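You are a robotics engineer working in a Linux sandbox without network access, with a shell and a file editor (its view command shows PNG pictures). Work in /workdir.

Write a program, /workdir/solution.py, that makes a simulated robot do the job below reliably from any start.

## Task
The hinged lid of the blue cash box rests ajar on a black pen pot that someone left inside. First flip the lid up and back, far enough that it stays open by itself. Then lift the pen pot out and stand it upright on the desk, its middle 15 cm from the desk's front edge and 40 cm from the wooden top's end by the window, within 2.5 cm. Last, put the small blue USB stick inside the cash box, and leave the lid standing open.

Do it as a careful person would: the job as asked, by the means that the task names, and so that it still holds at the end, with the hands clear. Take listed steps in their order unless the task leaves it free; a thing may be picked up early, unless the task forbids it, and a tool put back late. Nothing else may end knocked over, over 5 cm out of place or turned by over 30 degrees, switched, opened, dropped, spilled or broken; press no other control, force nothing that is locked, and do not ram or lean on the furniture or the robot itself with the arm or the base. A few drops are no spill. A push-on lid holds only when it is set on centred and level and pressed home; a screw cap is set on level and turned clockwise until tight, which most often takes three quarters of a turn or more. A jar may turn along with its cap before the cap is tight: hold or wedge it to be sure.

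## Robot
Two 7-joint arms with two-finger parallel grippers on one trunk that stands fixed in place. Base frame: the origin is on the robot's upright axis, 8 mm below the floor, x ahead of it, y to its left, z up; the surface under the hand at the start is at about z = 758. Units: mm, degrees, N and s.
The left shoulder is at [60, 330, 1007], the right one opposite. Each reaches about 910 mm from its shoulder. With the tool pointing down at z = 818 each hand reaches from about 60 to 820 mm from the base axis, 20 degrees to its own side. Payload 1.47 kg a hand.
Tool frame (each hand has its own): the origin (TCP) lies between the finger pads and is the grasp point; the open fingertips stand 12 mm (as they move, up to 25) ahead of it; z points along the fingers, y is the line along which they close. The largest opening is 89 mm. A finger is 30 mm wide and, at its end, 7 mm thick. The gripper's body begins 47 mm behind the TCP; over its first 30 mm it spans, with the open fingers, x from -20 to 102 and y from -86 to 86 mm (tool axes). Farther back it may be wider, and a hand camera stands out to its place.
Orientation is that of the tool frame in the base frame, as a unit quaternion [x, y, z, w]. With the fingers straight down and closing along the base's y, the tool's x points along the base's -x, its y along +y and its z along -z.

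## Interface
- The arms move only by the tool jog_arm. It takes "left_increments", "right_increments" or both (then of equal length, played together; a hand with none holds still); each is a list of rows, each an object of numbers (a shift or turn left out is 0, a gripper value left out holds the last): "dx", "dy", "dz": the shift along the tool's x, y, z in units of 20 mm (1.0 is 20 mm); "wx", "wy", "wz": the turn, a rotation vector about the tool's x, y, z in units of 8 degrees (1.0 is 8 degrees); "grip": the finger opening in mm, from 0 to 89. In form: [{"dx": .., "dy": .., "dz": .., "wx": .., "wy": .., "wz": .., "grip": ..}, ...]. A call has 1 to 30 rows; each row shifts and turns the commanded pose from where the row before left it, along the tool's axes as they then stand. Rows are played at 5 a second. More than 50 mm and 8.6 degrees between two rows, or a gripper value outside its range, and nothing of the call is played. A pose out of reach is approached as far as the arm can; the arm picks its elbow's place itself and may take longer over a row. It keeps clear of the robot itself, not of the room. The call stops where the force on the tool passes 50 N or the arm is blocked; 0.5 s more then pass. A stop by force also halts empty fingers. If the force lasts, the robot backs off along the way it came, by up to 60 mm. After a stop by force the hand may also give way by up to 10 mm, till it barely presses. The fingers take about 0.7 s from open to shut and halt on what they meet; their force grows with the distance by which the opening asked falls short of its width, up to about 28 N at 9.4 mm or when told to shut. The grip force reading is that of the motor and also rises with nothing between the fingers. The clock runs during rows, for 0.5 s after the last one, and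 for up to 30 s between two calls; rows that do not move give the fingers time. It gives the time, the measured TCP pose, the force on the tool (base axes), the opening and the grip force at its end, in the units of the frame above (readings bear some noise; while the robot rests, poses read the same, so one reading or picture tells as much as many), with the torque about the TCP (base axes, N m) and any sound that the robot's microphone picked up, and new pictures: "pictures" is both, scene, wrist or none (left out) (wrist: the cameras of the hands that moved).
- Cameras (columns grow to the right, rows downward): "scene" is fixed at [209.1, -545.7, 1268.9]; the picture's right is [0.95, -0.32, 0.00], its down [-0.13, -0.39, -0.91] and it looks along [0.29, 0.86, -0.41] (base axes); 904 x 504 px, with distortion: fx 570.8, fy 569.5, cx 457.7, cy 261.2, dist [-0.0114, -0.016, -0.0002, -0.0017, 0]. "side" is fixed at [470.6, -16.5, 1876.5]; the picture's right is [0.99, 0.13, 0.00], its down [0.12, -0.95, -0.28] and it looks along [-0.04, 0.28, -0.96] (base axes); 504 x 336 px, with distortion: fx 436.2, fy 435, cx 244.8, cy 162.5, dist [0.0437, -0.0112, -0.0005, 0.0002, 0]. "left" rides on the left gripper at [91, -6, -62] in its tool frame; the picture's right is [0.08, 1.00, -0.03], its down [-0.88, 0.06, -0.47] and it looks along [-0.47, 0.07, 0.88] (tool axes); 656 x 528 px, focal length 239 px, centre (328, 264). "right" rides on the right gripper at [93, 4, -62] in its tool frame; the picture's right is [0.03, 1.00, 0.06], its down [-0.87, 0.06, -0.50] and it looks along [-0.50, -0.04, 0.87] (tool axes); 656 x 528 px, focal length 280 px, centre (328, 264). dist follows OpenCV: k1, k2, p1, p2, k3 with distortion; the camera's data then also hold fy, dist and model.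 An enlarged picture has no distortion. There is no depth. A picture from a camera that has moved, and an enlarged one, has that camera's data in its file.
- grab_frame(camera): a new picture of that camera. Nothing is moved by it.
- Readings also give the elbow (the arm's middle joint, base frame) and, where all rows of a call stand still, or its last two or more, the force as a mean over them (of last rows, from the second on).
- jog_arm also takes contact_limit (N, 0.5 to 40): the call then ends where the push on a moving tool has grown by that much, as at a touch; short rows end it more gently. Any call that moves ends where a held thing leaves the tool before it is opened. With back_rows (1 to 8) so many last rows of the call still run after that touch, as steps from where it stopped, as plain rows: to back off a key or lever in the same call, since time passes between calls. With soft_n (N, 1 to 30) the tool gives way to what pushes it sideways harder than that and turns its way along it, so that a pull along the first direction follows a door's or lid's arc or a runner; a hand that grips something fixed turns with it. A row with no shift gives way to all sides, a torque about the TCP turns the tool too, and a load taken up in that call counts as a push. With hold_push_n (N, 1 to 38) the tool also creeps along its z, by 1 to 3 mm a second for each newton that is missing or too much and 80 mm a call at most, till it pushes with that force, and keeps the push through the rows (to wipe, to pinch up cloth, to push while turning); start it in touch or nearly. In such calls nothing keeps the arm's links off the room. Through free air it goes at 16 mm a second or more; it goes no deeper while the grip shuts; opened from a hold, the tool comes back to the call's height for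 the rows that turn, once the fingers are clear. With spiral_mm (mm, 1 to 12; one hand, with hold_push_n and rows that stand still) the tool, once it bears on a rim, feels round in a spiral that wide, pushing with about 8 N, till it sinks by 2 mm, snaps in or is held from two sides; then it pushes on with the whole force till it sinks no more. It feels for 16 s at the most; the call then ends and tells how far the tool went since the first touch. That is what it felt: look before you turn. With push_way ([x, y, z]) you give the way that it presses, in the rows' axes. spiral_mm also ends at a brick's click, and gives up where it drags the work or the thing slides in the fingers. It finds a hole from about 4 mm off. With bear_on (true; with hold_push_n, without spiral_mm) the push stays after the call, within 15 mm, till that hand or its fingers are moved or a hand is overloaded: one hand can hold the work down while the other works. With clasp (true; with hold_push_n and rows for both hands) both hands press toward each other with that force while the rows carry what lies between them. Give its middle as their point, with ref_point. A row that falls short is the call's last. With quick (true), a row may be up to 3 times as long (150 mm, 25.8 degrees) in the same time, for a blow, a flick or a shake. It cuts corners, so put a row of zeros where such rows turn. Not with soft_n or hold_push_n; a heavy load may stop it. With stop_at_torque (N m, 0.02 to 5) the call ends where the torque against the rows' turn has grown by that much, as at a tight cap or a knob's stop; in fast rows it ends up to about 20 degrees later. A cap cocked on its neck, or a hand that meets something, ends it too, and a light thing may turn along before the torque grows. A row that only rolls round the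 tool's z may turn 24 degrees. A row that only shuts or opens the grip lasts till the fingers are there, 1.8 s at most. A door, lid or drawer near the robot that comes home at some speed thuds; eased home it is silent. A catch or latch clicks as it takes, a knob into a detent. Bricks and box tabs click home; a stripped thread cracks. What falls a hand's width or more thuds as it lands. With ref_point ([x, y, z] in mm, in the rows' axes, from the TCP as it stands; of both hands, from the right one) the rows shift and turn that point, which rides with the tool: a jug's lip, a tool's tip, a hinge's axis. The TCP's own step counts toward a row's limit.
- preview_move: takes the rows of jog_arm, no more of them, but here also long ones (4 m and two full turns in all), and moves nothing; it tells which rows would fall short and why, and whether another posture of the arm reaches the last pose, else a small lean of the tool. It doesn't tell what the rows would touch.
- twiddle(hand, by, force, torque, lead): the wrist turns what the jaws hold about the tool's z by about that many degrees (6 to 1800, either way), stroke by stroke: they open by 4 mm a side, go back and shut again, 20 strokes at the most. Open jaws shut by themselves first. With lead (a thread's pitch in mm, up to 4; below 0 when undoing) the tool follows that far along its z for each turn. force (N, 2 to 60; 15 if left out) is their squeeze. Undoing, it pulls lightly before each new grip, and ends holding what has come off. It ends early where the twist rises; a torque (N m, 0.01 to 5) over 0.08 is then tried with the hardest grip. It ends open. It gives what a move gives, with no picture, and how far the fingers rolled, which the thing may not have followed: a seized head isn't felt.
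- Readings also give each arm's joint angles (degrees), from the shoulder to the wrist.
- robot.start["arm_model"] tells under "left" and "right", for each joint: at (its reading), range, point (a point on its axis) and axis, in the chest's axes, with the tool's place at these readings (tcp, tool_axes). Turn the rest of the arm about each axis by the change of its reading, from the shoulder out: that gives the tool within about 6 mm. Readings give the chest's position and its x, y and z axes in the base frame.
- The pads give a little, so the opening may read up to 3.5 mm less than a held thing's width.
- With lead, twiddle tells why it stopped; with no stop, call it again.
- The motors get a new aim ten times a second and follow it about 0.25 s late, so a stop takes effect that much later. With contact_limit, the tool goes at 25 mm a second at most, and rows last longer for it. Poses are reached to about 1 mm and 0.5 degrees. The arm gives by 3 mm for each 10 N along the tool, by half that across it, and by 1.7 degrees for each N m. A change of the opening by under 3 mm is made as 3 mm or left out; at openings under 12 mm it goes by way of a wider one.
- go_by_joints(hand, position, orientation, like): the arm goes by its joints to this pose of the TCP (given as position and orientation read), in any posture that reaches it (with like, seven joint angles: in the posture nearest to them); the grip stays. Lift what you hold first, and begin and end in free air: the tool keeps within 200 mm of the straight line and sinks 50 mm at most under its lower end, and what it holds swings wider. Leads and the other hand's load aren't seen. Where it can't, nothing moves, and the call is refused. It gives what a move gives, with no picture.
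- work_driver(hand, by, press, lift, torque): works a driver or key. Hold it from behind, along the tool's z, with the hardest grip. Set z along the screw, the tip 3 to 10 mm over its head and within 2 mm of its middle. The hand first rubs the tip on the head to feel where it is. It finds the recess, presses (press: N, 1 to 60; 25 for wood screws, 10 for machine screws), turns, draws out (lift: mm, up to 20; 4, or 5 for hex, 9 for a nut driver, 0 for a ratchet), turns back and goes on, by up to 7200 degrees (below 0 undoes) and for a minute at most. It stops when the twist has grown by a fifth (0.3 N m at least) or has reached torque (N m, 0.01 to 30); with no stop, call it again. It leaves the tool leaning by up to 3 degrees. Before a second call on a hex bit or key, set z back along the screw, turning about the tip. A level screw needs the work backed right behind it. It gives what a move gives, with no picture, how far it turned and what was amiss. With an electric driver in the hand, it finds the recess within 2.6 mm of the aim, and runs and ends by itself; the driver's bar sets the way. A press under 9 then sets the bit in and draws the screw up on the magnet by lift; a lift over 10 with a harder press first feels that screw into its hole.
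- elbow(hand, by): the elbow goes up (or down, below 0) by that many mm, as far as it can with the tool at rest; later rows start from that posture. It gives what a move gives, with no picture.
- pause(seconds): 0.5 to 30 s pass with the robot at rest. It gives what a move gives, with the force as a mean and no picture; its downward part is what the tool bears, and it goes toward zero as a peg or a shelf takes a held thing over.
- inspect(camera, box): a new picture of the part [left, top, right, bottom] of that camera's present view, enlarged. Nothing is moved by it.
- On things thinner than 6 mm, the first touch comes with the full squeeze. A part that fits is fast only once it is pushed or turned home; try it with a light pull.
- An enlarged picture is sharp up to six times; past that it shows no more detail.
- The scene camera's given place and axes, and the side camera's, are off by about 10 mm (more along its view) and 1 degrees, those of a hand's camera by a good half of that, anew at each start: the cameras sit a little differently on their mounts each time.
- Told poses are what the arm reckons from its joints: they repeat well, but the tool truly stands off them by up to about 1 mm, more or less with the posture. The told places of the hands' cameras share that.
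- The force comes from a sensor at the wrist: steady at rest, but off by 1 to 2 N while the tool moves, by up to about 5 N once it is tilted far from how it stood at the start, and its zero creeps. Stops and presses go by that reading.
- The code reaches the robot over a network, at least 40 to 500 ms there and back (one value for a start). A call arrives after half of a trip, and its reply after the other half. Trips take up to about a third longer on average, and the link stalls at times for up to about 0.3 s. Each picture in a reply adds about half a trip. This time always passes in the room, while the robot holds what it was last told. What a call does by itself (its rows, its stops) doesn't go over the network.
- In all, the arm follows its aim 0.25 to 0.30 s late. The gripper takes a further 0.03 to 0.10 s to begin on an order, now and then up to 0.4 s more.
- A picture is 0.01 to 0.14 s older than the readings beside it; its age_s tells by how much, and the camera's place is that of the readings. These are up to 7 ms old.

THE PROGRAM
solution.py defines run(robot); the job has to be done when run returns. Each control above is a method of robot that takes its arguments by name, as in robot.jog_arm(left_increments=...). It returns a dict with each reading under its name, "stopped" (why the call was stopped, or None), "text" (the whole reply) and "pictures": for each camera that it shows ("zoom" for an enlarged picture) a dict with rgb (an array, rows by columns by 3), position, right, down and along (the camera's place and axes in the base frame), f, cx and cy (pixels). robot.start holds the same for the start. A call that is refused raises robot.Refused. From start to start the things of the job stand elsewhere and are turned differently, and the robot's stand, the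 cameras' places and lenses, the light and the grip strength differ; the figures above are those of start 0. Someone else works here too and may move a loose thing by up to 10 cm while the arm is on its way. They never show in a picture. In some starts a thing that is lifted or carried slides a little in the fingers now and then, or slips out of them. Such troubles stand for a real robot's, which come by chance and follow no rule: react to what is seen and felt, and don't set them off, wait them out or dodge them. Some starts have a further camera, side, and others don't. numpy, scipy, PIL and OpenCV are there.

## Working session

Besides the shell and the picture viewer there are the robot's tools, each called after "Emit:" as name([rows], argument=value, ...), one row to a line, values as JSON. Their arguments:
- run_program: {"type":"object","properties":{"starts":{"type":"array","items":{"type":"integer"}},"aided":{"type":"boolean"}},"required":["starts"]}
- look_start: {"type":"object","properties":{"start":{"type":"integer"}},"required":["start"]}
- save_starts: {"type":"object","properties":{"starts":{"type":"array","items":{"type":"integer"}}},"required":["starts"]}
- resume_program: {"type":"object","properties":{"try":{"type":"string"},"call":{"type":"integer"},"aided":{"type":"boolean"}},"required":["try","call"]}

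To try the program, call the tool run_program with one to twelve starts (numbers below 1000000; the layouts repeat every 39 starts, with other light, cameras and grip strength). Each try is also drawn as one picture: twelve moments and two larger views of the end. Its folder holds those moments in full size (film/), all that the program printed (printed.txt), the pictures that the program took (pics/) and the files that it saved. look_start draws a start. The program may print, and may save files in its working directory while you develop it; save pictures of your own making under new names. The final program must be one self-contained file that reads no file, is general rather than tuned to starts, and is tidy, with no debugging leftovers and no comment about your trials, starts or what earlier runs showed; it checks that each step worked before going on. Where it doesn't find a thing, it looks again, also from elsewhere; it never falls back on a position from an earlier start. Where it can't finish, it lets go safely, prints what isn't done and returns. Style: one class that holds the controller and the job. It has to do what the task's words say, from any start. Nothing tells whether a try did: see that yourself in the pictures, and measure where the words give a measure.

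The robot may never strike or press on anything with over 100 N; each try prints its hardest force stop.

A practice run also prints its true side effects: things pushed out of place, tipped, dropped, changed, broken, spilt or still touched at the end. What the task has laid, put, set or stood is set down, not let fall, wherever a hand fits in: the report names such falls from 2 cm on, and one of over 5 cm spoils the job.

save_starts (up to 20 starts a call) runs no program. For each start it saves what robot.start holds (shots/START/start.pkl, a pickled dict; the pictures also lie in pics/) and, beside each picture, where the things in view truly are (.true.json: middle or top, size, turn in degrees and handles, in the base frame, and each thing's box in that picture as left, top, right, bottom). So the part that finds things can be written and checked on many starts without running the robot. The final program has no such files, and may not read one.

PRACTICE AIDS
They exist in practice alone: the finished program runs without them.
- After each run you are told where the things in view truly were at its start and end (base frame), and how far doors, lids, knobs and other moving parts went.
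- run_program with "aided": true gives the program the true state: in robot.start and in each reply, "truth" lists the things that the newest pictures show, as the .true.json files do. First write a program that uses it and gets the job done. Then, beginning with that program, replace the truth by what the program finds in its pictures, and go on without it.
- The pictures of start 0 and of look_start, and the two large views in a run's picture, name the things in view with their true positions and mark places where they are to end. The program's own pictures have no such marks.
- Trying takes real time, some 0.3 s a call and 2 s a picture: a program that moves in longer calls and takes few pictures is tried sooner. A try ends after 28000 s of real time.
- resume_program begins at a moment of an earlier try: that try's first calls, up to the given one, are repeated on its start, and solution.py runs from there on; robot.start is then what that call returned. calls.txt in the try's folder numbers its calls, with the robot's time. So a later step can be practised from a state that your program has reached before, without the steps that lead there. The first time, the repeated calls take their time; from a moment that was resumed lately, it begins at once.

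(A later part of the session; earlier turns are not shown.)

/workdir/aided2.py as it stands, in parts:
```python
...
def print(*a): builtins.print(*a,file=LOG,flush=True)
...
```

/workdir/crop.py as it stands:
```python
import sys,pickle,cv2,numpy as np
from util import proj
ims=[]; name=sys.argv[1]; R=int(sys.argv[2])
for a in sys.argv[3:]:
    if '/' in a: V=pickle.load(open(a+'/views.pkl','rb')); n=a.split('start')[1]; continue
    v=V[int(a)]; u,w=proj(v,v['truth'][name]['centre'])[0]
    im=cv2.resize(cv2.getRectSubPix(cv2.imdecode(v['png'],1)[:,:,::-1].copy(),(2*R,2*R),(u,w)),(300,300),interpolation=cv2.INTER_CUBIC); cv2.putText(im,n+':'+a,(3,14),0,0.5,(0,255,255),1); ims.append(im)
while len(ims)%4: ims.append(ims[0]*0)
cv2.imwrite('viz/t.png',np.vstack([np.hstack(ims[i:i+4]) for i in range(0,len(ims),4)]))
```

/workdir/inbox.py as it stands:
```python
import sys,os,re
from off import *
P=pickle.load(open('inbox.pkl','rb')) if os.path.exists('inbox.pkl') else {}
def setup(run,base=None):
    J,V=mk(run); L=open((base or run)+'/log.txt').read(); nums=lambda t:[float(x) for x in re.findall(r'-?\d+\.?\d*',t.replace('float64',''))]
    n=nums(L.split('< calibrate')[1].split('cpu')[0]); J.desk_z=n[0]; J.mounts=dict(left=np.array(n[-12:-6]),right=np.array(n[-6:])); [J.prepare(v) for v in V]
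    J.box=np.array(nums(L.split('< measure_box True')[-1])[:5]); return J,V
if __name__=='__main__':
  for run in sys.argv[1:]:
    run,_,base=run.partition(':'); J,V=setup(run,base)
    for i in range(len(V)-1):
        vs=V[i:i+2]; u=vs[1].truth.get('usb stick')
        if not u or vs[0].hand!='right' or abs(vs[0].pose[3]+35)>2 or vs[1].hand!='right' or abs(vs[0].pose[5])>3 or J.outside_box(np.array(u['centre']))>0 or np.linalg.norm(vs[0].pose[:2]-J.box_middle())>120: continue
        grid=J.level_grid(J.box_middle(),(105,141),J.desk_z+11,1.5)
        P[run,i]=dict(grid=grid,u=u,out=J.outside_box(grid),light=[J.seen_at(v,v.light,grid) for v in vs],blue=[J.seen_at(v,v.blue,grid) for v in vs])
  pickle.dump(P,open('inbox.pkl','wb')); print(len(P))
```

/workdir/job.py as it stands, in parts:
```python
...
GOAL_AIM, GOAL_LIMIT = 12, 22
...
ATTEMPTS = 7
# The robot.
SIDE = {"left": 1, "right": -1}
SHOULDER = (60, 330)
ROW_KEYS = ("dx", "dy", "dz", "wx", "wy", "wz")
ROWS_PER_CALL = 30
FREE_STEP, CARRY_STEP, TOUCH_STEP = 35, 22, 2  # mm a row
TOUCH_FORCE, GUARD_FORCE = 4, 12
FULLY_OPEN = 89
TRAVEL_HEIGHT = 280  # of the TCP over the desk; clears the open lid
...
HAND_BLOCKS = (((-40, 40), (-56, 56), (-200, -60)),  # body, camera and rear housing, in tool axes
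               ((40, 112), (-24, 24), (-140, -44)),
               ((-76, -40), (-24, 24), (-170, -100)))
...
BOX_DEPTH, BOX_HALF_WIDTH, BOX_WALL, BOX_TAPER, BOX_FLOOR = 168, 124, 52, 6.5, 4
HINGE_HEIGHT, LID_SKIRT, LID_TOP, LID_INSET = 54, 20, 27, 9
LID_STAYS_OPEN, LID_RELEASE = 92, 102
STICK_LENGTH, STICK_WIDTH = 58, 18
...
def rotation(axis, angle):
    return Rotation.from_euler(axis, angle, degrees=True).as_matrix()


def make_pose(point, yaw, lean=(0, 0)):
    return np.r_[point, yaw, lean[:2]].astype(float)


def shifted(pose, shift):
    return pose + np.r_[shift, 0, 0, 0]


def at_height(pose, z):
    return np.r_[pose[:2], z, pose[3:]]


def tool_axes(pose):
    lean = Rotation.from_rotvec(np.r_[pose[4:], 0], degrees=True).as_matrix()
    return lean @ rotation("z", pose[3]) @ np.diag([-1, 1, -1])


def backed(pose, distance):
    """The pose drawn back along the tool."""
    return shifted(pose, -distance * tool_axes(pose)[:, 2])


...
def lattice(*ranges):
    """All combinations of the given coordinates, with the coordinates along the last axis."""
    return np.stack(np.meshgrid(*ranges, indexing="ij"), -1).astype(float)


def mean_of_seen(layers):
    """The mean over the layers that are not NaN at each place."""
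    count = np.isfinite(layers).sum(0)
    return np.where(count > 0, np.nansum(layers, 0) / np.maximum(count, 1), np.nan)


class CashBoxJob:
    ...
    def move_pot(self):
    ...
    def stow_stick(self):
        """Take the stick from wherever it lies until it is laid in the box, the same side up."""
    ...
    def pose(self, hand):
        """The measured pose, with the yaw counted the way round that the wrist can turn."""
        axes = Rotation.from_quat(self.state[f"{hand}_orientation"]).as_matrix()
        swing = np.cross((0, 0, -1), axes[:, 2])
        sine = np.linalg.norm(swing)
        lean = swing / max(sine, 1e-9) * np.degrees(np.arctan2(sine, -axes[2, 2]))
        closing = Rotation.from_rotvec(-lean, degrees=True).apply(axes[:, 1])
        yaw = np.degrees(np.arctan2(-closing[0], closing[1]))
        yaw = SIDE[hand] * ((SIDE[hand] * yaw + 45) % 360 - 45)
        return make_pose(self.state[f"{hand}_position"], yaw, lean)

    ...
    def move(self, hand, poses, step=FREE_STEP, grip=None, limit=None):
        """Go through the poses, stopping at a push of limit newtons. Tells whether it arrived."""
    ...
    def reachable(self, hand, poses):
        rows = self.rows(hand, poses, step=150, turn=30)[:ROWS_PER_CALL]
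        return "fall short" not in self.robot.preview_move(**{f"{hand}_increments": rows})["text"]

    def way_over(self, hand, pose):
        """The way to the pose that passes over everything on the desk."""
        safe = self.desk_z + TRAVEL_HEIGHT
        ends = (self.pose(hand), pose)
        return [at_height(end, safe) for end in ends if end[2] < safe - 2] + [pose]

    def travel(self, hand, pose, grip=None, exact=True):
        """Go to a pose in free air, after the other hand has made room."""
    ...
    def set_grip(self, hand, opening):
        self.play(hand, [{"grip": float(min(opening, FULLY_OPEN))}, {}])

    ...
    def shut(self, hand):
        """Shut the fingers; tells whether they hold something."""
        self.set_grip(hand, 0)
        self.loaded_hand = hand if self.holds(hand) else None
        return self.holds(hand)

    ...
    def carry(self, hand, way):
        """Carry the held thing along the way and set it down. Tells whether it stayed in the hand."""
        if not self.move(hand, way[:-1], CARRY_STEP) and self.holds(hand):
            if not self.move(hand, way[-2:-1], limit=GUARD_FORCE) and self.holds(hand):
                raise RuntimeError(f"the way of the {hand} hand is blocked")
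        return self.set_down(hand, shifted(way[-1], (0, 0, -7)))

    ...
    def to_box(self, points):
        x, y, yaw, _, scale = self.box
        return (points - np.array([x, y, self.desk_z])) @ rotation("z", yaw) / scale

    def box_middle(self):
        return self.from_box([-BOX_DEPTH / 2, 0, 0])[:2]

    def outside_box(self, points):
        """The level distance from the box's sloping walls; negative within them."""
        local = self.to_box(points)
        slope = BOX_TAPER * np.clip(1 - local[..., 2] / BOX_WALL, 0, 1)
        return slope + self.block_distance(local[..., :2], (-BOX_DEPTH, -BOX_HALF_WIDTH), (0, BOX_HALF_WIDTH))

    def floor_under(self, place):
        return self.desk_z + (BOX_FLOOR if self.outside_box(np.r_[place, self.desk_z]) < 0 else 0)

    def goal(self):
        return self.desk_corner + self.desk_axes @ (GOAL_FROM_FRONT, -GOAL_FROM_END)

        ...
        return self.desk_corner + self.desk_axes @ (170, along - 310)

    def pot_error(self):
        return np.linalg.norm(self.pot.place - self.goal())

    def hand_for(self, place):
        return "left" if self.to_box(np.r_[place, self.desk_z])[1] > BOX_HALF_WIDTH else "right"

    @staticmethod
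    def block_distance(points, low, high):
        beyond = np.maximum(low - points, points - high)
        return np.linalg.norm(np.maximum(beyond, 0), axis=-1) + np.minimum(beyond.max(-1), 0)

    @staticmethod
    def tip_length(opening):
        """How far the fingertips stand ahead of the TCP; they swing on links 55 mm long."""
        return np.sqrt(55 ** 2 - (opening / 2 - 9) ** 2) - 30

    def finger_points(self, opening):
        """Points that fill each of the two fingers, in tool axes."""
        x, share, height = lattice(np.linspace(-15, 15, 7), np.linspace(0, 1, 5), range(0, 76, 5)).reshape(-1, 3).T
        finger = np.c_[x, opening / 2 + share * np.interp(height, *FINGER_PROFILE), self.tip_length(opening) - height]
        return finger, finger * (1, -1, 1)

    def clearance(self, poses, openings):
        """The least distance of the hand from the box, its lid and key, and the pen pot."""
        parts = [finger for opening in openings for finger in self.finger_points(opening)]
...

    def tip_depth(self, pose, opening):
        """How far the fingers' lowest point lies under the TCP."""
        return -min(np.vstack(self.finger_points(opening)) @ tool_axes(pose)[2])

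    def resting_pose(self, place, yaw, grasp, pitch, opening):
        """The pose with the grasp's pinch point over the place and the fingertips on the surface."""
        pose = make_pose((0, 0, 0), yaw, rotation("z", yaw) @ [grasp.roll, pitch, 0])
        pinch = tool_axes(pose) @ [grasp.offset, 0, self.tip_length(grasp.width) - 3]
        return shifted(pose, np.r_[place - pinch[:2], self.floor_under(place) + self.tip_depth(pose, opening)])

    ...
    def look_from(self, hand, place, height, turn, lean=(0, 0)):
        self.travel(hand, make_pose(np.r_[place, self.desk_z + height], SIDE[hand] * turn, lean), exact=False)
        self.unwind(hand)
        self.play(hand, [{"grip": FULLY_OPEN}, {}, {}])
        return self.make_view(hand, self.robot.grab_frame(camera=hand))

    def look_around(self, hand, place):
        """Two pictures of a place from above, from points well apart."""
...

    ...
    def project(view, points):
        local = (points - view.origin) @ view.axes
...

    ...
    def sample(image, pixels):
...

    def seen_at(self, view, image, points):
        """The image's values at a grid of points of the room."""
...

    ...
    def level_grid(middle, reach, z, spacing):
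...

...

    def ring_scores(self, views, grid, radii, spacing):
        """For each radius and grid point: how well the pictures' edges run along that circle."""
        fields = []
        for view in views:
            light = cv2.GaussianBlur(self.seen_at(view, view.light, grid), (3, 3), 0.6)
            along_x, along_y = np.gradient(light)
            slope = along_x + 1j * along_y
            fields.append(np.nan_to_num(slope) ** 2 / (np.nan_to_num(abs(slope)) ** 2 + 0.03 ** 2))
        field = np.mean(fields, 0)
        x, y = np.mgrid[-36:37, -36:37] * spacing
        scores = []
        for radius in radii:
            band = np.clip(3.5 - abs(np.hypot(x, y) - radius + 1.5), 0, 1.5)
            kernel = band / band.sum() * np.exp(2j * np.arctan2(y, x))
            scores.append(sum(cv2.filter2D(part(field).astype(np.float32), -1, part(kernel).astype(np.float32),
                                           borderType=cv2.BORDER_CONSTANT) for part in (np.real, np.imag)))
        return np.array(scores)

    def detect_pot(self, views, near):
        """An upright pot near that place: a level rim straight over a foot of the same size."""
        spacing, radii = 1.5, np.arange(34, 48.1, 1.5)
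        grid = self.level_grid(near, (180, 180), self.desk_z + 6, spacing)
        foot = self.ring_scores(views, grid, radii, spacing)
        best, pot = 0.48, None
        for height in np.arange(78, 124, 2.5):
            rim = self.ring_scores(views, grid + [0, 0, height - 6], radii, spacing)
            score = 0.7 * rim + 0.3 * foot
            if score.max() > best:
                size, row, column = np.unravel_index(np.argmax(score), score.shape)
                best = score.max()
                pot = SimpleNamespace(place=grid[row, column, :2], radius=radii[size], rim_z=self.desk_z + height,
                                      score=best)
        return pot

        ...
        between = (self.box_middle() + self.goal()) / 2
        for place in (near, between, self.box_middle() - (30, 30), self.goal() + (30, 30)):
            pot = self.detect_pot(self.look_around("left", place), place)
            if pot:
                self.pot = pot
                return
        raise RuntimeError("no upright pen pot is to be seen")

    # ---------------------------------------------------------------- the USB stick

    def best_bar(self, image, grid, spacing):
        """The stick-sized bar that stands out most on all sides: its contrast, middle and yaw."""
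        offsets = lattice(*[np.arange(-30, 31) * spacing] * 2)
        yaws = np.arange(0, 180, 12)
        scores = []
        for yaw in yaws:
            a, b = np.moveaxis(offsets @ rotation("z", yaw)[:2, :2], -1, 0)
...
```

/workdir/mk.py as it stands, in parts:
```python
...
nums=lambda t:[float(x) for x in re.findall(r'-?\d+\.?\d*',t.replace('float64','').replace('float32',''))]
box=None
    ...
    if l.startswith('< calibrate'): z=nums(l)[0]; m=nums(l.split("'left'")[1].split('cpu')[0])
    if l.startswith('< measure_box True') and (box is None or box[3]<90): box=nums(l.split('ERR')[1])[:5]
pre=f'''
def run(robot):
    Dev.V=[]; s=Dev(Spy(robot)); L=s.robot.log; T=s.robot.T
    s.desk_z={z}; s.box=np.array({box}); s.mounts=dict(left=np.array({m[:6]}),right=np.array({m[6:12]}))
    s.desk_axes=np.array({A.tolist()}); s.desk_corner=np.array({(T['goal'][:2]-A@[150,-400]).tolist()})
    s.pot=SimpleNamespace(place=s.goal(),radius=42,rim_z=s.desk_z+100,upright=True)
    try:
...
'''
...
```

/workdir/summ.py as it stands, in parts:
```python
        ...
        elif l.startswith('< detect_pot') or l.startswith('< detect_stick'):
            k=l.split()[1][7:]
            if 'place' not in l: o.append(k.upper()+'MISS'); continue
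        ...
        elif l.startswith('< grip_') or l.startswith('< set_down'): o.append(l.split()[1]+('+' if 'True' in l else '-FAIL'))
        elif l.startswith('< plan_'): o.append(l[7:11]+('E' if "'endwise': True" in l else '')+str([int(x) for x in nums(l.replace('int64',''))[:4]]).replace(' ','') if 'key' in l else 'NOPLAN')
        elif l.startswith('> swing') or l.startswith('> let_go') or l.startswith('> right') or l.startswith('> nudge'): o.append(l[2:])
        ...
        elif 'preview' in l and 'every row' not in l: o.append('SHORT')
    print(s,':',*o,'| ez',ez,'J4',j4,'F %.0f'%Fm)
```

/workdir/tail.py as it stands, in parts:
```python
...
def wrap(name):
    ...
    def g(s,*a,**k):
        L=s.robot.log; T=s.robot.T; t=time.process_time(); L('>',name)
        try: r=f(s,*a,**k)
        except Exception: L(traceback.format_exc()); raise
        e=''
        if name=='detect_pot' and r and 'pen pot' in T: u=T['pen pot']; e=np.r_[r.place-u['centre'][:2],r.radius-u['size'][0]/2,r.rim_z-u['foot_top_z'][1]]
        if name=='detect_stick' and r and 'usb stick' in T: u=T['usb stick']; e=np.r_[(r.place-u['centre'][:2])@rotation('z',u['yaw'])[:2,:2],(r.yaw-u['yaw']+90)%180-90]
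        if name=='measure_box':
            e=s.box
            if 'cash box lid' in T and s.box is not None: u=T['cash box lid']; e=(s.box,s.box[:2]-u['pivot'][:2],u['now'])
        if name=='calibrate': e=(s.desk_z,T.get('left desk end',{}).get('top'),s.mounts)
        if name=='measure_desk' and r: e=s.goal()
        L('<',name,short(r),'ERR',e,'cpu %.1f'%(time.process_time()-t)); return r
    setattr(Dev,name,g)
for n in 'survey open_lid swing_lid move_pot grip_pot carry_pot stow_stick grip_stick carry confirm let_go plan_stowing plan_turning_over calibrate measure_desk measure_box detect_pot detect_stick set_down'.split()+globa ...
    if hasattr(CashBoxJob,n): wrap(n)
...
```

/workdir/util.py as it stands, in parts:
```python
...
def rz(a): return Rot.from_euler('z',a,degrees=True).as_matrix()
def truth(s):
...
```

```bash
cd /workdir && sed -n 1,16p off.py | cut -c1-260; python3 - <<'E'
s=open('job.py').read()
old=s[s.index("    def detect_pot(self"):s.index("    # ---------------------------------------------------------------- the USB stick")]
new='''    def detect_standing_pot(self, views, near):
        """An upright pot near that place: a level rim straight over a foot of the same size."""
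        spacing, radii = 1.5, np.arange(34, 48.1, 1.5)
        grid = self.level_grid(near, (180, 180), self.desk_z + 6, spacing)
        foot = self.ring_scores(views, grid, radii, spacing)
        best, pot = 0.48, None
        for height in np.arange(78, 124, 2.5):
            rim = self.ring_scores(views, grid + [0, 0, height - 6], radii, spacing)
            score = 0.7 * rim + 0.3 * foot
            if score.max() > best:
                size, row, column = np.unravel_index(np.argmax(score), score.shape)
                best, place = score.max(), grid[row, column, :2]
                pot = SimpleNamespace(place=place, radius=radii[size], standing=True, score=best,
                                      height=self.desk_z + height - self.floor_under(place))
        return pot

    def lying_outline(self, view, guesses):
        """In pixels, both end circles and both sides of a pot that lies at each (x, y, heading)."""
        axes = Rotation.from_euler("z", guesses[:, 2:], degrees=True).as_matrix()[:, None]
        along, radius = axes[..., 0] * self.pot.height / 2, self.pot.radius - 1.5
        middle = np.c_[guesses[:, :2], self.floor_under(guesses[:, :2]) + radius][:, None]
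        share = np.linspace(-1, 1, 17)[:, None]
        circle = radius * (np.cos(np.pi * share) * axes[..., 1] + np.sin(np.pi * share) * axes[..., 2])
        side = np.cross(along, middle - view.origin)
        side *= radius / np.linalg.norm(side, axis=-1, keepdims=True)
        curves = (circle + along, circle - along, share * along + side, share * along - side)
        return [self.project(view, middle + curve) for curve in curves]

    def lying_scores(self, view, guesses):
        """For each guess: how well the picture's edges run along the outline of the lying pot."""
        field = self.edge_field(view.light.T).T
        field = cv2.GaussianBlur(np.dstack([field.real, field.imag]), (0, 0), 2)
        scores = 0
        for curve in self.lying_outline(view, guesses):
            normal = np.angle(np.gradient(curve, axis=1) @ (1j, -1))
            scores += (np.nan_to_num(self.sample(field, curve)) @ (1, 1j) * np.exp(-2j * normal)).real.mean(1) / 4
        return scores

    def detect_lying_pot(self, views, near):
        """The pot on its side. Its heading is that of its mouth, which shows the mesh within."""
        guess = np.r_[near, 90]
        for reach, step, turn_reach, turn_step in ((160, 5, 90, 12), (8, 2, 12, 3), (2, 0.5, 3, 1)):
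            shifts = np.arange(-reach, reach, step)
            guesses = guess + lattice(shifts, shifts, range(-turn_reach, turn_reach, turn_step)).reshape(-1, 3)
            scores = np.concatenate([np.mean([self.lying_scores(view, part) for view in views], 0)
                                     for part in np.array_split(guesses, 8)])
            guess = guesses[np.argmax(scores)]
        texture = []
        for view in views:
            ends = np.vstack(self.lying_outline(view, guess[None])[:2])
            discs = np.hstack([share * ends + (1 - share) * ends.mean(1, keepdims=True) for share in np.linspace(0.1, 0.7, 9)])
            texture.append(np.median(self.sample(np.hypot(*np.gradient(view.light)), discs), 1))
        ahead, behind = mean_of_seen(texture)
        return SimpleNamespace(place=guess[:2], heading=guess[2] + 180 * (behind > ahead), standing=False,
                               radius=self.pot.radius, height=self.pot.height, score=[scores.max(), ahead, behind], texture=np.round(texture, 3).tolist())

    def locate_pot(self, near):
        between = (self.box_middle() + self.goal()) / 2
        for place in (near, between, self.box_middle() - (30, 30), self.goal() + (30, 30)):
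            pot = self.detect_standing_pot(self.look_around("left", place), place)
            if pot:
                self.pot = pot
                return
        raise RuntimeError("no upright pen pot is to be seen")

'''
s=s.replace(old,new)
old=s[s.index("    def ring_scores"):s.index("        x, y = np.mgrid[-36:37")]
new='''    @staticmethod
    def edge_field(light):
        """A complex map: near 1 in size at edges, at twice the angle of their normal."""
        along_x, along_y = np.nan_to_num(np.gradient(light))
        return (along_x + 1j * along_y) ** 2 / (along_x ** 2 + along_y ** 2 + 0.03 ** 2)

    def ring_scores(self, views, grid, radii, spacing):
        """For each radius and grid point: how well the pictures' edges run along that circle."""
        field = np.mean([self.edge_field(cv2.GaussianBlur(self.seen_at(view, view.light, grid), (3, 3), 0.6))
                         for view in views], 0)
'''
s=s.replace(old,new)
s=s.replace('''    def floor_under(self, place):
        return self.desk_z + (BOX_FLOOR if self.outside_box(np.r_[place, self.desk_z]) < 0 else 0)
''','''    def floor_under(self, places):
        return self.desk_z + BOX_FLOOR * (self.outside_box(np.insert(places, 2, self.desk_z, -1)) < 0)
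''')
open('job.py','w').write(s)
E
cat > offpot.py <<'E'
from inbox import *
import time
for run in sys.argv[1:]:
    run,_,base=run.partition(':'); J,V=setup(run,base); o=[]
    for i in range(12,len(V)-1):
        vs=V[i:i+2]; u=vs[1].truth['pen pot']
        if vs[0].hand!='left' or abs(vs[0].pose[3]-35)>2 or vs[1].hand!='left': continue
        near=vs[0].pose[:2]+(10,0); p=J.detect_standing_pot(vs,near); t=time.time()
        if p and u['tilt']<3: J.pot=p
        q=J.detect_lying_pot(vs,near); e=(q.place-u['centre'][:2])@rz(q.heading)[:2,:2]
        if u['tilt']<3: o.append('up %.2f'%q.score[0]); continue
        o.append('| d%.0f %s e(%.0f,%.1f) h%.0f/%.0f s%.2f %s'%(np.linalg.norm(near-u['centre'][:2]),'STANDING%.2f'%p.score if p else '',*e,q.heading,u['yaw']+90,q.score[0],(np.array(q.texture)*1000).round().tolist()))
    print(run[14:],*o,'t%.1f'%(time.time()-t),flush=True)
E
python3 offpot.py runs/020_* runs/018_start148 2>&1 | sed 's/\.0\([],]\)/\1/g'
```

```text
import sys,time,importlib
from util import *
import job
from types import SimpleNamespace as NS
np.set_printoptions(suppress=True,precision=1,linewidth=200)
def mk(run):
    V=pickle.load(open(run+'/views.pkl','rb')); J=job.CashBoxJob(NS(start={})); out=[]
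    for v in V:
        h=v['hand']; v['rgb']=cv2.imdecode(v['png'],1)
        J.state={h+'_position':v['tool'][0],h+'_orientation':Rot.from_matrix(v['tool'][1]).as_quat(),h+'_gripper_width':v['width']}
        w=J.make_view(h,{'pictures':{h:v}}); w.tag=v['tag']; w.truth=v.get('truth'); out.append(w)
    return J,out
if __name__=='__main__':
  for run in sys.argv[1:]:
    s=int(run.split('start')[1]); T=truth(s); J,V=mk(run); t=time.time(); tag=lambda *a:[v for v in V if v.tag in a]
    sh=[]; fb=J.fit_box
1 up 0.23 | d111  e(-2,-0.9) h92/-88 s0.55 [[87, 10], [65, 13]] | d1  e(-2,-0.5) h92/-88 s0.48 [[98, 59], [113, 140]] t1.6
10 up 0.20 | d87  e(-1,0.1) h96/96 s0.50 [[139, 18], [106, 18]] | d1  e(2,-0.1) h276/96 s0.42 [[165, 91], [156, 239]] t1.3
14 up 0.24 | d126  e(1,0.5) h266/266 s0.33 [[17, 94], [23, nan]] | d1  e(1,0.6) h266/266 s0.36 [[62, 94], [54, 117]] t1.4
18 up 0.24 | d116  e(-1,0.8) h93/93 s0.49 [[150, 29], [142, 27]] | d1  e(-2,0.5) h93/93 s0.41 [[195, 96], [204, 188]] t1.3
19 up 0.27 up 0.24 | d80  e(1,0.7) h85/265 s0.43 [[134, 16], [147, 18]] | d0  e(1,0.8) h85/265 s0.37 [[149, 147], [169, 73]] t1.4
28 up 0.31 up 0.25 | d98  e(-1,-0.2) h91/91 s0.46 [[133, 20], [122, 19]] | d1  e(-1,-0.3) h90/91 s0.39 [[177, 91], [188, 170]] t1.2
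33 up 0.27 | d95  e(2,-0.7) h104/-76 s0.28 [[48, 75], [130, 85]] | d0  e(-6,-0.8) h105/-76 s0.29 [[60, 42], [87, 42]] t1.3
34 up 0.29 | d102  e(1,1.0) h94/94 s0.51 [[90, 21], [83, 15]] | d0  e(-0,0.9) h93/94 s0.43 [[122, 91], [135, 43]] t1.3
35 up 0.24 up 0.25 | d101  e(-0,-0.2) h85/266 s0.31 [[160, 103], [222, nan]] | d0  e(-1,0.6) h266/266 s0.32 [[51, 75], [65, 110]] t1.3
4 up 0.29 up 0.20 up 0.22 | d41  e(-2,-0.3) h78/78 s0.45 [[117, 32], [139, 78]] | d0  e(-3,-0.4) h78/78 s0.41 [[137, 90], [185, 57]] t1.3
148 up 0.33 | d141  e(-3,-0.8) h210/26 s0.33 [[77, nan], [12, 60]] | d155  e(3,0.5) h31/26 s0.35 [[57, 71], [133, 56]] | d281  e(286,95.5) h266/26 s0.25 [[6, 184], [8, 129]] | d192  e(-3,-0.3) h211/26 s0.32 [[18, nan], [11, 88]] t1.4
```

```bash
cd /workdir && python3 crop.py 'pen pot' 80 runs/020_start33 14 15 16 17 runs/020_start35 16 17 18 19
```

```text
(no output)
```

View /workdir/viz/t.png

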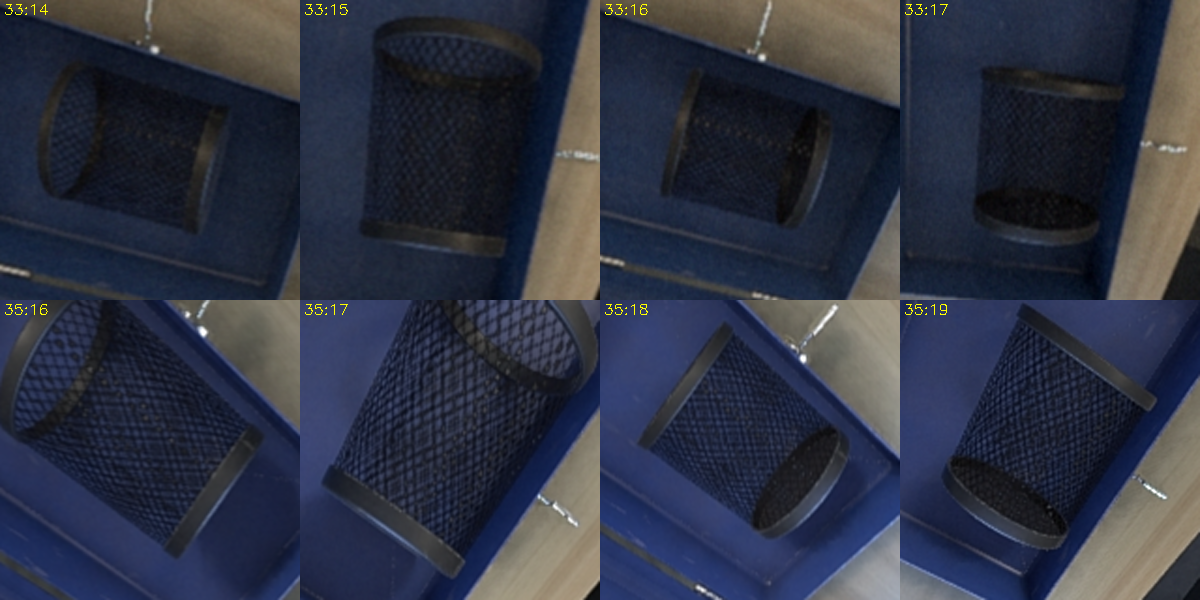

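```bash
cd /workdir && wc -l job.py && grep -n "rim_z\|detect_pot\|def pose\|def clearance\|def move_pot\|def stow_stick" job.py tail.py summ.py | cut -c1-150
```

```text
990 job.py
job.py:185:    def move_pot(self):
job.py:196:    def pot_pose(self, place, rim_z):
job.py:198:        wall = np.r_[place, rim_z - 3] + rotation("z", self.box[2]) @ [3.5 - self.pot.radius, 0, 0]
job.py:202:        grasp = self.pot_pose(self.pot.place, self.pot.rim_z)
job.py:216:        end = self.pot_pose(self.goal(), self.pot.rim_z - floor + self.desk_z)
job.py:223:    def stow_stick(self):
job.py:287:    def pose(self, hand):
job.py:456:    def clearance(self, poses, openings):
job.py:468:            np.maximum(from_pot, points[:, 2] - self.pot.rim_z)])
tail.py:38:        if name=='detect_pot' and r and 'pen pot' in T: u=T['pen pot']; e=np.r_[r.place-u['centre'][:2],r.radius-u['size'][0]/2,r.rim_z-u['
tail.py:47:for n in 'survey open_lid swing_lid move_pot grip_pot carry_pot stow_stick grip_stick carry confirm let_go plan_stowing plan_turning_over c
summ.py:14:        elif l.startswith('< detect_pot') or l.startswith('< detect_stick'):
```

```bash
cd /workdir && python3 - <<'E'
s=open('job.py').read()
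def between(a,b,new):
    global s
    s=s[:s.index(a)]+new+s[s.index(b):]
between("    def move_pot(self):","    def stow_stick(self):",'''    def move_pot(self):
        """Take the pot from wherever it is until it has been set down on its place."""
        near, stood = self.box_middle(), False
        for _ in range(ATTEMPTS):
            self.locate_pot(near)
            if stood and self.pot_error() < GOAL_AIM:
                return
            grasp = self.plan_moving_pot() if self.pot.standing else self.plan_righting_pot()
            stood = self.grip_pot(grasp) and self.carry(POT_HAND, grasp.way)
            near = self.goal() if stood else self.pose(POT_HAND)[:2]
        self.locate_pot(near)
        if self.pot_error() > GOAL_LIMIT:
            raise RuntimeError("the pen pot could not be stood on its place")

    def grip_pot(self, grasp):
        above = backed(grasp.pose, 65)
        self.travel(POT_HAND, above, grip=grasp.opening)
        if self.move(POT_HAND, [grasp.pose], limit=TOUCH_FORCE + 2):
            if self.shut(POT_HAND):
                return True
            self.set_grip(POT_HAND, grasp.opening)
        self.move(POT_HAND, [above], CARRY_STEP)
        return False

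''')
s=s.replace('SIDE = {"left": 1, "right": -1}\n','SIDE = {"left": 1, "right": -1}\nPOT_HAND = "left"  # the one on the window\'s side\n')
s=s.replace("((SIDE[hand] * yaw + 45) % 360 - 45)","((SIDE[hand] * yaw + 20) % 360 - 20)")
s=s.replace("        return np.linalg.norm(self.pot.place - self.goal())\n","        return np.linalg.norm(self.pot.place - self.goal()) if self.pot.standing else np.inf\n")
between("    def clearance(self","    def tip_depth",'''    def clearance(self, poses, openings):
        """The least distance of the hand from the box, its lid and key, and the standing pot."""
        parts = [finger for opening in openings for finger in self.finger_points(opening)]
        parts += [lattice(*(np.linspace(*span, 12) for span in block)).reshape(-1, 3) for block in HAND_BLOCKS]
        points = np.vstack([np.vstack(parts) @ tool_axes(pose).T + pose[:3] for pose in poses])
        local = self.to_box(points)
        on_lid = (local - [0, 0, HINGE_HEIGHT]) @ rotation("y", self.box[3])
        distances = [np.hypot(self.outside_box(points), np.maximum(local[:, 2] - BOX_WALL, 0)) - 1,
                     self.block_distance(on_lid, *LID_BLOCK), self.block_distance(local, *LOCK_BLOCK)]
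        if self.pot.standing:
            beside = np.linalg.norm(points[:, :2] - self.pot.place, axis=1) - self.pot.radius
            distances.append(np.maximum(beside, local[:, 2] - self.pot.height))
        return np.min(distances)

''')
s=s.replace("LID_STAYS_OPEN, LID_RELEASE =","""LID_BLOCK = ((-BOX_DEPTH - 10, -BOX_HALF_WIDTH - 3, -3), (3, BOX_HALF_WIDTH + 3, LID_TOP))
LOCK_BLOCK = ((-BOX_DEPTH - 42, -8, 18), (-BOX_DEPTH + 14, 8, 48))  # with its key
LID_STAYS_OPEN, LID_RELEASE =""",1)
s=s.replace("    def resting_pose(self",'''    # ---------------------------------------------------------------- grasps and ways

    def plan_moving_pot(self):
        """Pinch the pot's near wall; carry it low, and high only over the wall of the box."""
        pinch = rotation("z", self.box[2]) @ [3.5 - self.pot.radius, 0, self.pot.height - 3]
        start, end = (make_pose(np.r_[place, self.floor_under(place)] + pinch, self.box[2] + 90)
                      for place in (self.pot.place, self.goal()))
        line = np.linspace(start, end, 15)
        gaps = abs(self.to_box(line[:, :3])[:, 1] - BOX_HALF_WIDTH) - self.pot.radius
        line[:, 2] = end[2] + np.interp(gaps, (20, 55), (BOX_WALL + 22, 24))
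        return SimpleNamespace(pose=start, opening=36, way=[*line, end])

    def plan_righting_pot(self):
        """Take the lying pot round its body from above, and tip the hand until it is upright."""
        pot, under_mouth, pitch = self.pot, 27, -14
        yaw = (pot.heading + 200) % 360 - 20
        hold = rotation("z", pot.heading) @ [pot.height / 2 - under_mouth, 0, pot.radius - 1.5]
        hold += np.r_[pot.place, self.floor_under(pot.place)]
        starts = [backed(leant_pose(hold, yaw, roll, pitch), 3) for roll in (0, 10, -10, 20, -20, 30, -30)]
        start = max(starts, key=lambda pose: min(self.clearance([pose, backed(pose, 65)], [FULLY_OPEN]), 7))
        high = self.desk_z + BOX_WALL + pot.radius + 22
        over = [leant_pose(np.r_[place, high], yaw, 0, pitch) for place in (hold[:2], self.goal())]
        for turn in (105, 90, 125, 145):
            end = leant_pose(np.r_[self.goal(), self.desk_z + pot.height - under_mouth], turn, 0, 90 + pitch)
            way = over + [at_height(end, high), shifted(end, (0, 0, 15)), end]
            if self.reachable(POT_HAND, self.way_over(POT_HAND, start) + way):
                return SimpleNamespace(pose=start, opening=FULLY_OPEN, way=way)
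        raise RuntimeError("the pen pot lies on its side where the arm cannot right it")

    def resting_pose(self''',1)
s=s.replace("def shifted(pose, shift):",'''def leant_pose(point, yaw, roll, pitch):
    """A pose that is rolled along the fingers' closing line and pitched across it."""
    return make_pose(point, yaw, rotation("z", yaw) @ [roll, pitch, 0])


def shifted(pose, shift):''',1)
s=s.replace('''pose = make_pose((0, 0, 0), yaw, rotation("z", yaw) @ [grasp.roll, pitch, 0])''','''pose = leant_pose((0, 0, 0), yaw, grasp.roll, pitch)''')
between("    def detect_lying_pot","    # ---------------------------------------------------------------- the USB stick",'''    def fit_lying_pot(self, views, near):
        """The place and heading (x, y, heading) of the pot's axis if it lies near there."""
        guess = np.r_[near, 90]
        for reach, step, turn_reach, turn_step in ((160, 5, 90, 12), (8, 2, 12, 3), (2, 0.5, 3, 1)):
            shifts = np.arange(-reach, reach, step)
            guesses = guess + lattice(shifts, shifts, range(-turn_reach, turn_reach, turn_step)).reshape(-1, 3)
            scores = np.concatenate([np.mean([self.lying_scores(view, part) for view in views], 0)
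                                     for part in np.array_split(guesses, 4)])
            guess = guesses[np.argmax(scores)]
        self.score = scores.max()
        return guess if scores.max() > 0.24 else None

    def mouth_heading(self, views, axis):
        """The heading of the pot's open end: mesh shows through it, while the bottom is plain."""
        textures = []
        for view in views:
            ends = np.vstack(self.lying_outline(view, axis[None])[:2])
            discs = np.hstack(np.linspace(ends.mean(1, keepdims=True), ends, 12)[1:9])
            textures.append(np.median(self.sample(np.hypot(*np.gradient(view.light)), discs), 1))
        ahead, behind = np.fmin.reduce(textures)
        self.score = [self.score, ahead, behind]
        return axis[2] + 180 * (behind > ahead)

    def detect_lying_pot(self, views, near):
        """The pot on its side, confirmed by a look from beyond each of its ends."""
        rough = self.fit_lying_pot(views, near)
        if rough is None:
            return None
        turn = (rough[2] + 70) % 180 + 20
        over = rough[:2] + 70 * rotation("z", turn)[:2, 0]
        views = [self.look_from(POT_HAND, over + shift * rotation("z", turn)[:2, 1], TRAVEL_HEIGHT, turn)
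                 for shift in (-135, 135)]
        axis = self.fit_lying_pot(views, rough[:2])
        if axis is None or np.linalg.norm((axis - rough)[:2]) > 20:
            return None
        return SimpleNamespace(place=axis[:2], heading=self.mouth_heading(views, axis), standing=False,
                               radius=self.pot.radius, height=self.pot.height, score=self.score)

    def locate_pot(self, near):
        between = (self.box_middle() + self.goal()) / 2
        for place in (near, between, self.box_middle() - (30, 30), self.goal() - (80, 0), self.goal() + (60, 60)):
            views = self.look_around(POT_HAND, place)
            pot = self.detect_standing_pot(views, place) or (self.pot and self.detect_lying_pot(views, place))
            if pot:
                self.pot = pot
                return
        raise RuntimeError("the pen pot is nowhere to be seen")

''')
open('job.py','w').write(s)
t=open('tail.py').read()
t=t.replace("name=='detect_pot'","name in('detect_standing_pot','detect_lying_pot')").replace("r.rim_z-u['foot_top_z'][1]","r.height-u['size'][2],u['tilt']").replace("detect_pot detect_stick","detect_standing_pot detect_lying_pot plan_righting_pot detect_stick")
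open('tail.py','w').write(t)
t=open('summ.py').read()
t=t.replace("l.startswith('< detect_pot') or l.startswith('< detect_stick')","l.startswith('< detect_')").replace("k=l.split()[1][7:]","k=l.split()[1][7:].replace('standing_','')")
t=t.replace("        elif l.startswith('< plan_'):","        elif l.startswith('< plan_right'): o.append('RIGHT'+str([round(x) for x in nums(l)[3:6]]).replace(' ',''))\n        elif l.startswith('< plan_'):")
t=t.replace("    print(s,':',*o,","    o=[x for x in o if not re.fullmatch(r'#\\d+(ELBOW|t)|stow\\[36,0,0,0\\]|grip_\\w+\\+|box\\(-?[012],-?[012],10[456]\\)|swing_lid',x)]\n    print(s,':',*o,")
open('summ.py','w').write(t)
t=open('mk.py').read()
t=t.replace("radius=42,rim_z=s.desk_z+100,upright=True","radius={pr},height={ph},standing=True").replace("    if l.startswith('< measure_box True')","""    if l.startswith('< detect_pot {'): pr=nums(l)[2]; ph=nums(l)[3]-z-4
    if l.startswith('< detect_standing_pot {'): pr=nums(l)[2]; ph=nums(l.split("'height'")[1])[0]
    if l.startswith('< measure_box True')""")
open('mk.py','w').write(t)
E
echo "s.move_pot()" > b3.txt; python3 mk.py runs/020_start28 b3.txt; tail -8 solution.py | cut -c1-150
```

```text
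    s.desk_z=750.5962944849857; s.box=np.array([584.5, -69.0, 0.5, 105.4, 1.0]); s.mounts=dict(left=np.array([0.8, -3.0, -1.2, -0.5, 0.5, 0.0]),right=
    s.desk_axes=np.array([[0.9998476951563913, 0.01745240643728351], [-0.01745240643728351, 0.9998476951563913]]); s.desk_corner=np.array([345.4740335
    s.pot=SimpleNamespace(place=s.goal(),radius=38.5,height=99.0037055150143,standing=True)
    try:
        s.move_pot()

    except Exception: print(traceback.format_exc())
    pickle.dump(Dev.V,open('views.pkl','wb'))
```

Emit:
resume_program(try="020_start28", call=83, aided=true)

```text
start 28: the program ran to its end; ended at 215 s after 40 calls; force stops 0; side effects: none; picture: runs/021_start28/film.png
truly, at the start (base frame, mm): cash box lid middle [507.0, -69.0, 852.0], turned to 17.5 degrees (shut 0.0, open 105.0); pen pot middle [463.0, -70.0, 805.0], turned -89.0 degrees; left desk end top [611.0, 373.0, 750.0], turned -91.0 degrees; usb stick middle [544.0, -503.0, 754.0], turned -124.0 degrees; cash box key middle [393.0, -70.0, 783.0], turned to 0.0 degrees (shut 0.0, open 90.0); cash box middle [498.0, -69.0, 776.0], turned -89.0 degrees
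truly, at the end (base frame, mm): cash box lid middle [628.0, -68.0, 884.0], turned to 105.0 degrees (shut 0.0, open 105.0); pen pot middle [489.0, 225.0, 801.0], turned 119.0 degrees; left desk end top [611.0, 373.0, 750.0], turned -91.0 degrees; usb stick middle [544.0, -503.0, 754.0], turned -124.0 degrees; cash box top [498.0, -69.0, 754.0], turned -89.0 degrees; grey stapler lever middle [432.0, -776.0, 794.0], turned to -0.0 degrees (shut 0.0, open 10.0); grey stapler tray middle [435.0, -773.0, 777.0], slid to 0.2 (shut 0.0, open 82.0); cash box middle [498.0, -69.0, 776.0], turned -89.0 degrees; cash box key middle [393.0, -70.0, 783.0], turned to 0.0 degrees (shut 0.0, open 90.0); grey stapler middle [427.0, -782.0, 766.0], turned -43.0 degrees
truly, parts that move: cash box lid turns from 0 (shut) to 105 (open) degrees: 17.5 at the start, 17.5 to 105 on the way, 105 at the end; cash box key turns from 0 (shut) to 90 (open) degrees: 0 at the start, 0 to 0 on the way, 0 at the end; grey stapler lever turns from 0 (shut) to 10 (open) degrees: -0 at the start, -0 to -0 on the way, -0 at the end; drawer key turns from 0 (shut) to 90 (open) degrees: 0 at the start, 0 to 0 on the way, 0 at the end; desk lamp switch slides from 0 (shut) to 2 (open) mm: -0 at the start, -0 to -0 on the way, -0 at the end; grey stapler tray slides from 0 (shut) to 82 (open) mm: 0.2 at the start, 0.2 to 0.2 on the way, 0.2 at the end; grey stapler magazine turns from 0 (shut) to 6 (open) degrees: 0 at the start, 0 to 0 on the way, 0 at the end; top drawer slides from 0 (shut) to 350 (open) mm: 0 at the start, 0 to 0 on the way, 0 at the end
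```

```bash
cd /workdir && python3 summ.py runs/021_*; sed -n '/> detect_lying/,/< carry/p' runs/021_start28/log.txt | cut -c1-170
```

```text
28 : POTMISS LYING_POTMISS POTMISS lying_pot(-0,0,2,-3,90)42/17/2 RIGHT[270,-14,0] set_down+ pot(1,-0,2,-2,0)78/10050 | ez 1143.0 J4 140.0 F 1
> detect_lying_pot
 #7 j l 4  t 155.5 [ 596.7  -65.6 1030.7] F [0.1 0.1 0. ] w 88.8 J [ 38  53  -6  28   5  99 -52] ez 1143  
 #8 j l 3  t 156.7 [ 596.7  -65.4 1030.4] F [ 0.   0.1 -0.5] w 88.8 J [ 38  53  -6  28   5  99 -52] ez 1143  
  view 2 left [ 596.7  -65.4 1030.4   93.1   -0.1   -0.2]
 #10 j l 8  t 159.0 [ 337.5  -72.1 1029.6] F [-0.2  0.  -0.1] w 88.8 J [ 52   2   4 104   0  74 -34] ez 1298  
 #11 j l 3  t 160.2 [ 338.2  -72.8 1029.8] F [-0.2  0.2 -0.2] w 88.8 J [ 52   2   4 104   0  74 -34] ez 1298  
  view 3 left [ 338.2  -72.8 1029.8   91.    -0.2    0.1]
< detect_lying_pot None ERR  cpu 2.3
 #13 j l 8  t 163.6 [ 483.8   78.8 1031.9] F [-0.5 -0.2 -0.6] w 88.8 J [  38    3   -7  103    0   74 -115] ez 1297  
 #14 j l 3  t 164.8 [ 484.3   79.3 1032.2] F [ 0.  -0.1 -0.2] w 88.8 J [  38    3   -7  103    0   74 -115] ez 1297  
  view 4 left [ 484.3   79.3 1032.2   35.     0.1   -0.1]
 #16 j l 11  t 167.8 [ 494.7  108.9 1030.5] F [-0.3  0.   0.5] w 88.8 J [ 36   2  -9 104   0  74 -38] ez 1298  
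 #17 j l 3  t 169.0 [ 494.2  109.  1030. ] F [ 0.  -0.1 -0.1] w 88.8 J [ 36   2  -9 105   0  74 -38] ez 1298  
  view 5 left [ 494.2  109.  1030.   115.     0.3   -0. ]
> detect_standing_pot
< detect_standing_pot None ERR  cpu 0.9
> detect_lying_pot
 #19 j l 9  t 173.4 [ 395.2  311.  1029.5] F [ 0.2 -0.2 -0.2] w 88.8 J [ 22 -30 -15 133  -7  75  11] ez 1287  
 #20 j l 3  t 174.6 [ 395.6  310.6 1029.6] F [ 0.  -0.2  0. ] w 88.8 J [ 22 -29 -15 133  -8  75  11] ez 1287  
  view 6 left [ 395.6  310.6 1029.6  180.7   -0.1   -0.2]
 #22 j l 8  t 177.7 [ 401.7   41.6 1031.2] F [-0.3  0.2 -0.3] w 88.8 J [ 32  -6   7 113   1  73  41] ez 1304  
 #23 j l 3  t 179.6 [ 401.    40.2 1031. ] F [-0.2  0.1  0. ] w 88.8 J [ 33  -6   7 113   1  73  41] ez 1304  
  view 7 left [ 401.    40.2 1031.   181.1   -0.1    0.2]
< detect_lying_pot {'place': [466.99, 178.19], 'heading': 90.0, 'standing': False, 'radius': 38.5, 'height': 99.0, 'score': [0.42, 0.17, 0.02]} ERR [-0.   0.2  1.5 -3.  9
> plan_righting_pot
 #25 preview every row is in reach
< plan_righting_pot {'pose': [466.99, 201.42, 790.51, 270.0, -14.0, 0.0], 'opening': 89} ERR  cpu 0.0
> grip_pot
 #26 j l 19  t 185.3 [467.  217.3 853.8] F [-0.2 -0.1  0. ] w 88.8 J [ 17   0  -7 139  21  41  84] ez 1300  
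 #27 j l 1  t 186.1 [466.9 217.3 854.3] F [-0.1  0.1 -0.1] w 88.8 J [ 17   0  -7 139  21  41  84] ez 1300  
 #28 j l 2 6 t 189.3 [467.  200.8 790.1] F [0.1 0.4 0. ] w 88.8 J [ 18  10  -4 140  29  31  79] ez 1287  
 #29 j l 2  t 190.7 [466.6 201.6 790.2] F [0.2 0.2 0. ] w 72.5 J [ 18  10  -4 140  29  30  79] ez 1287  
< grip_pot True ERR  cpu 0.0
> carry
 #30 j l 30  t 197.3 [489.1 229.6 862.6] F [-0.4  0.1 -0.8] w 72.5 J [  -2   12  -12  138   80   70 -119] ez 1283  
 #31 j l 7  t 199.3 [489.4 229.3 836.9] F [-0.3  0.7 -0.9] w 72.0 J [  -4   24  -14  136   86   82 -158] ez 1255  
> set_down
 #32 j l 11 3 t 201.5 [488.5 228.5 824.8] F [-0.1  0.3  0. ] w 72.0 J [  -4   26  -13  135   86   82 -160] ez 1249 stopped in row 9 (left hand): the force on the tool cha
 #33 j l 2  t 202.7 [488.5 228.5 824.8] F [-0.3  0.4  0.2] w 88.3 J [  -4   26  -13  135   86   82 -160] ez 1249  
 #34 j l 5  t 204.3 [488.  228.5 875.2] F [-0.3  0.7  0.1] w 88.3 J [  -4   17  -14  137   83   82 -154] ez 1273  
< set_down True ERR  cpu 0.0
< carry True ERR  cpu 0.0
```

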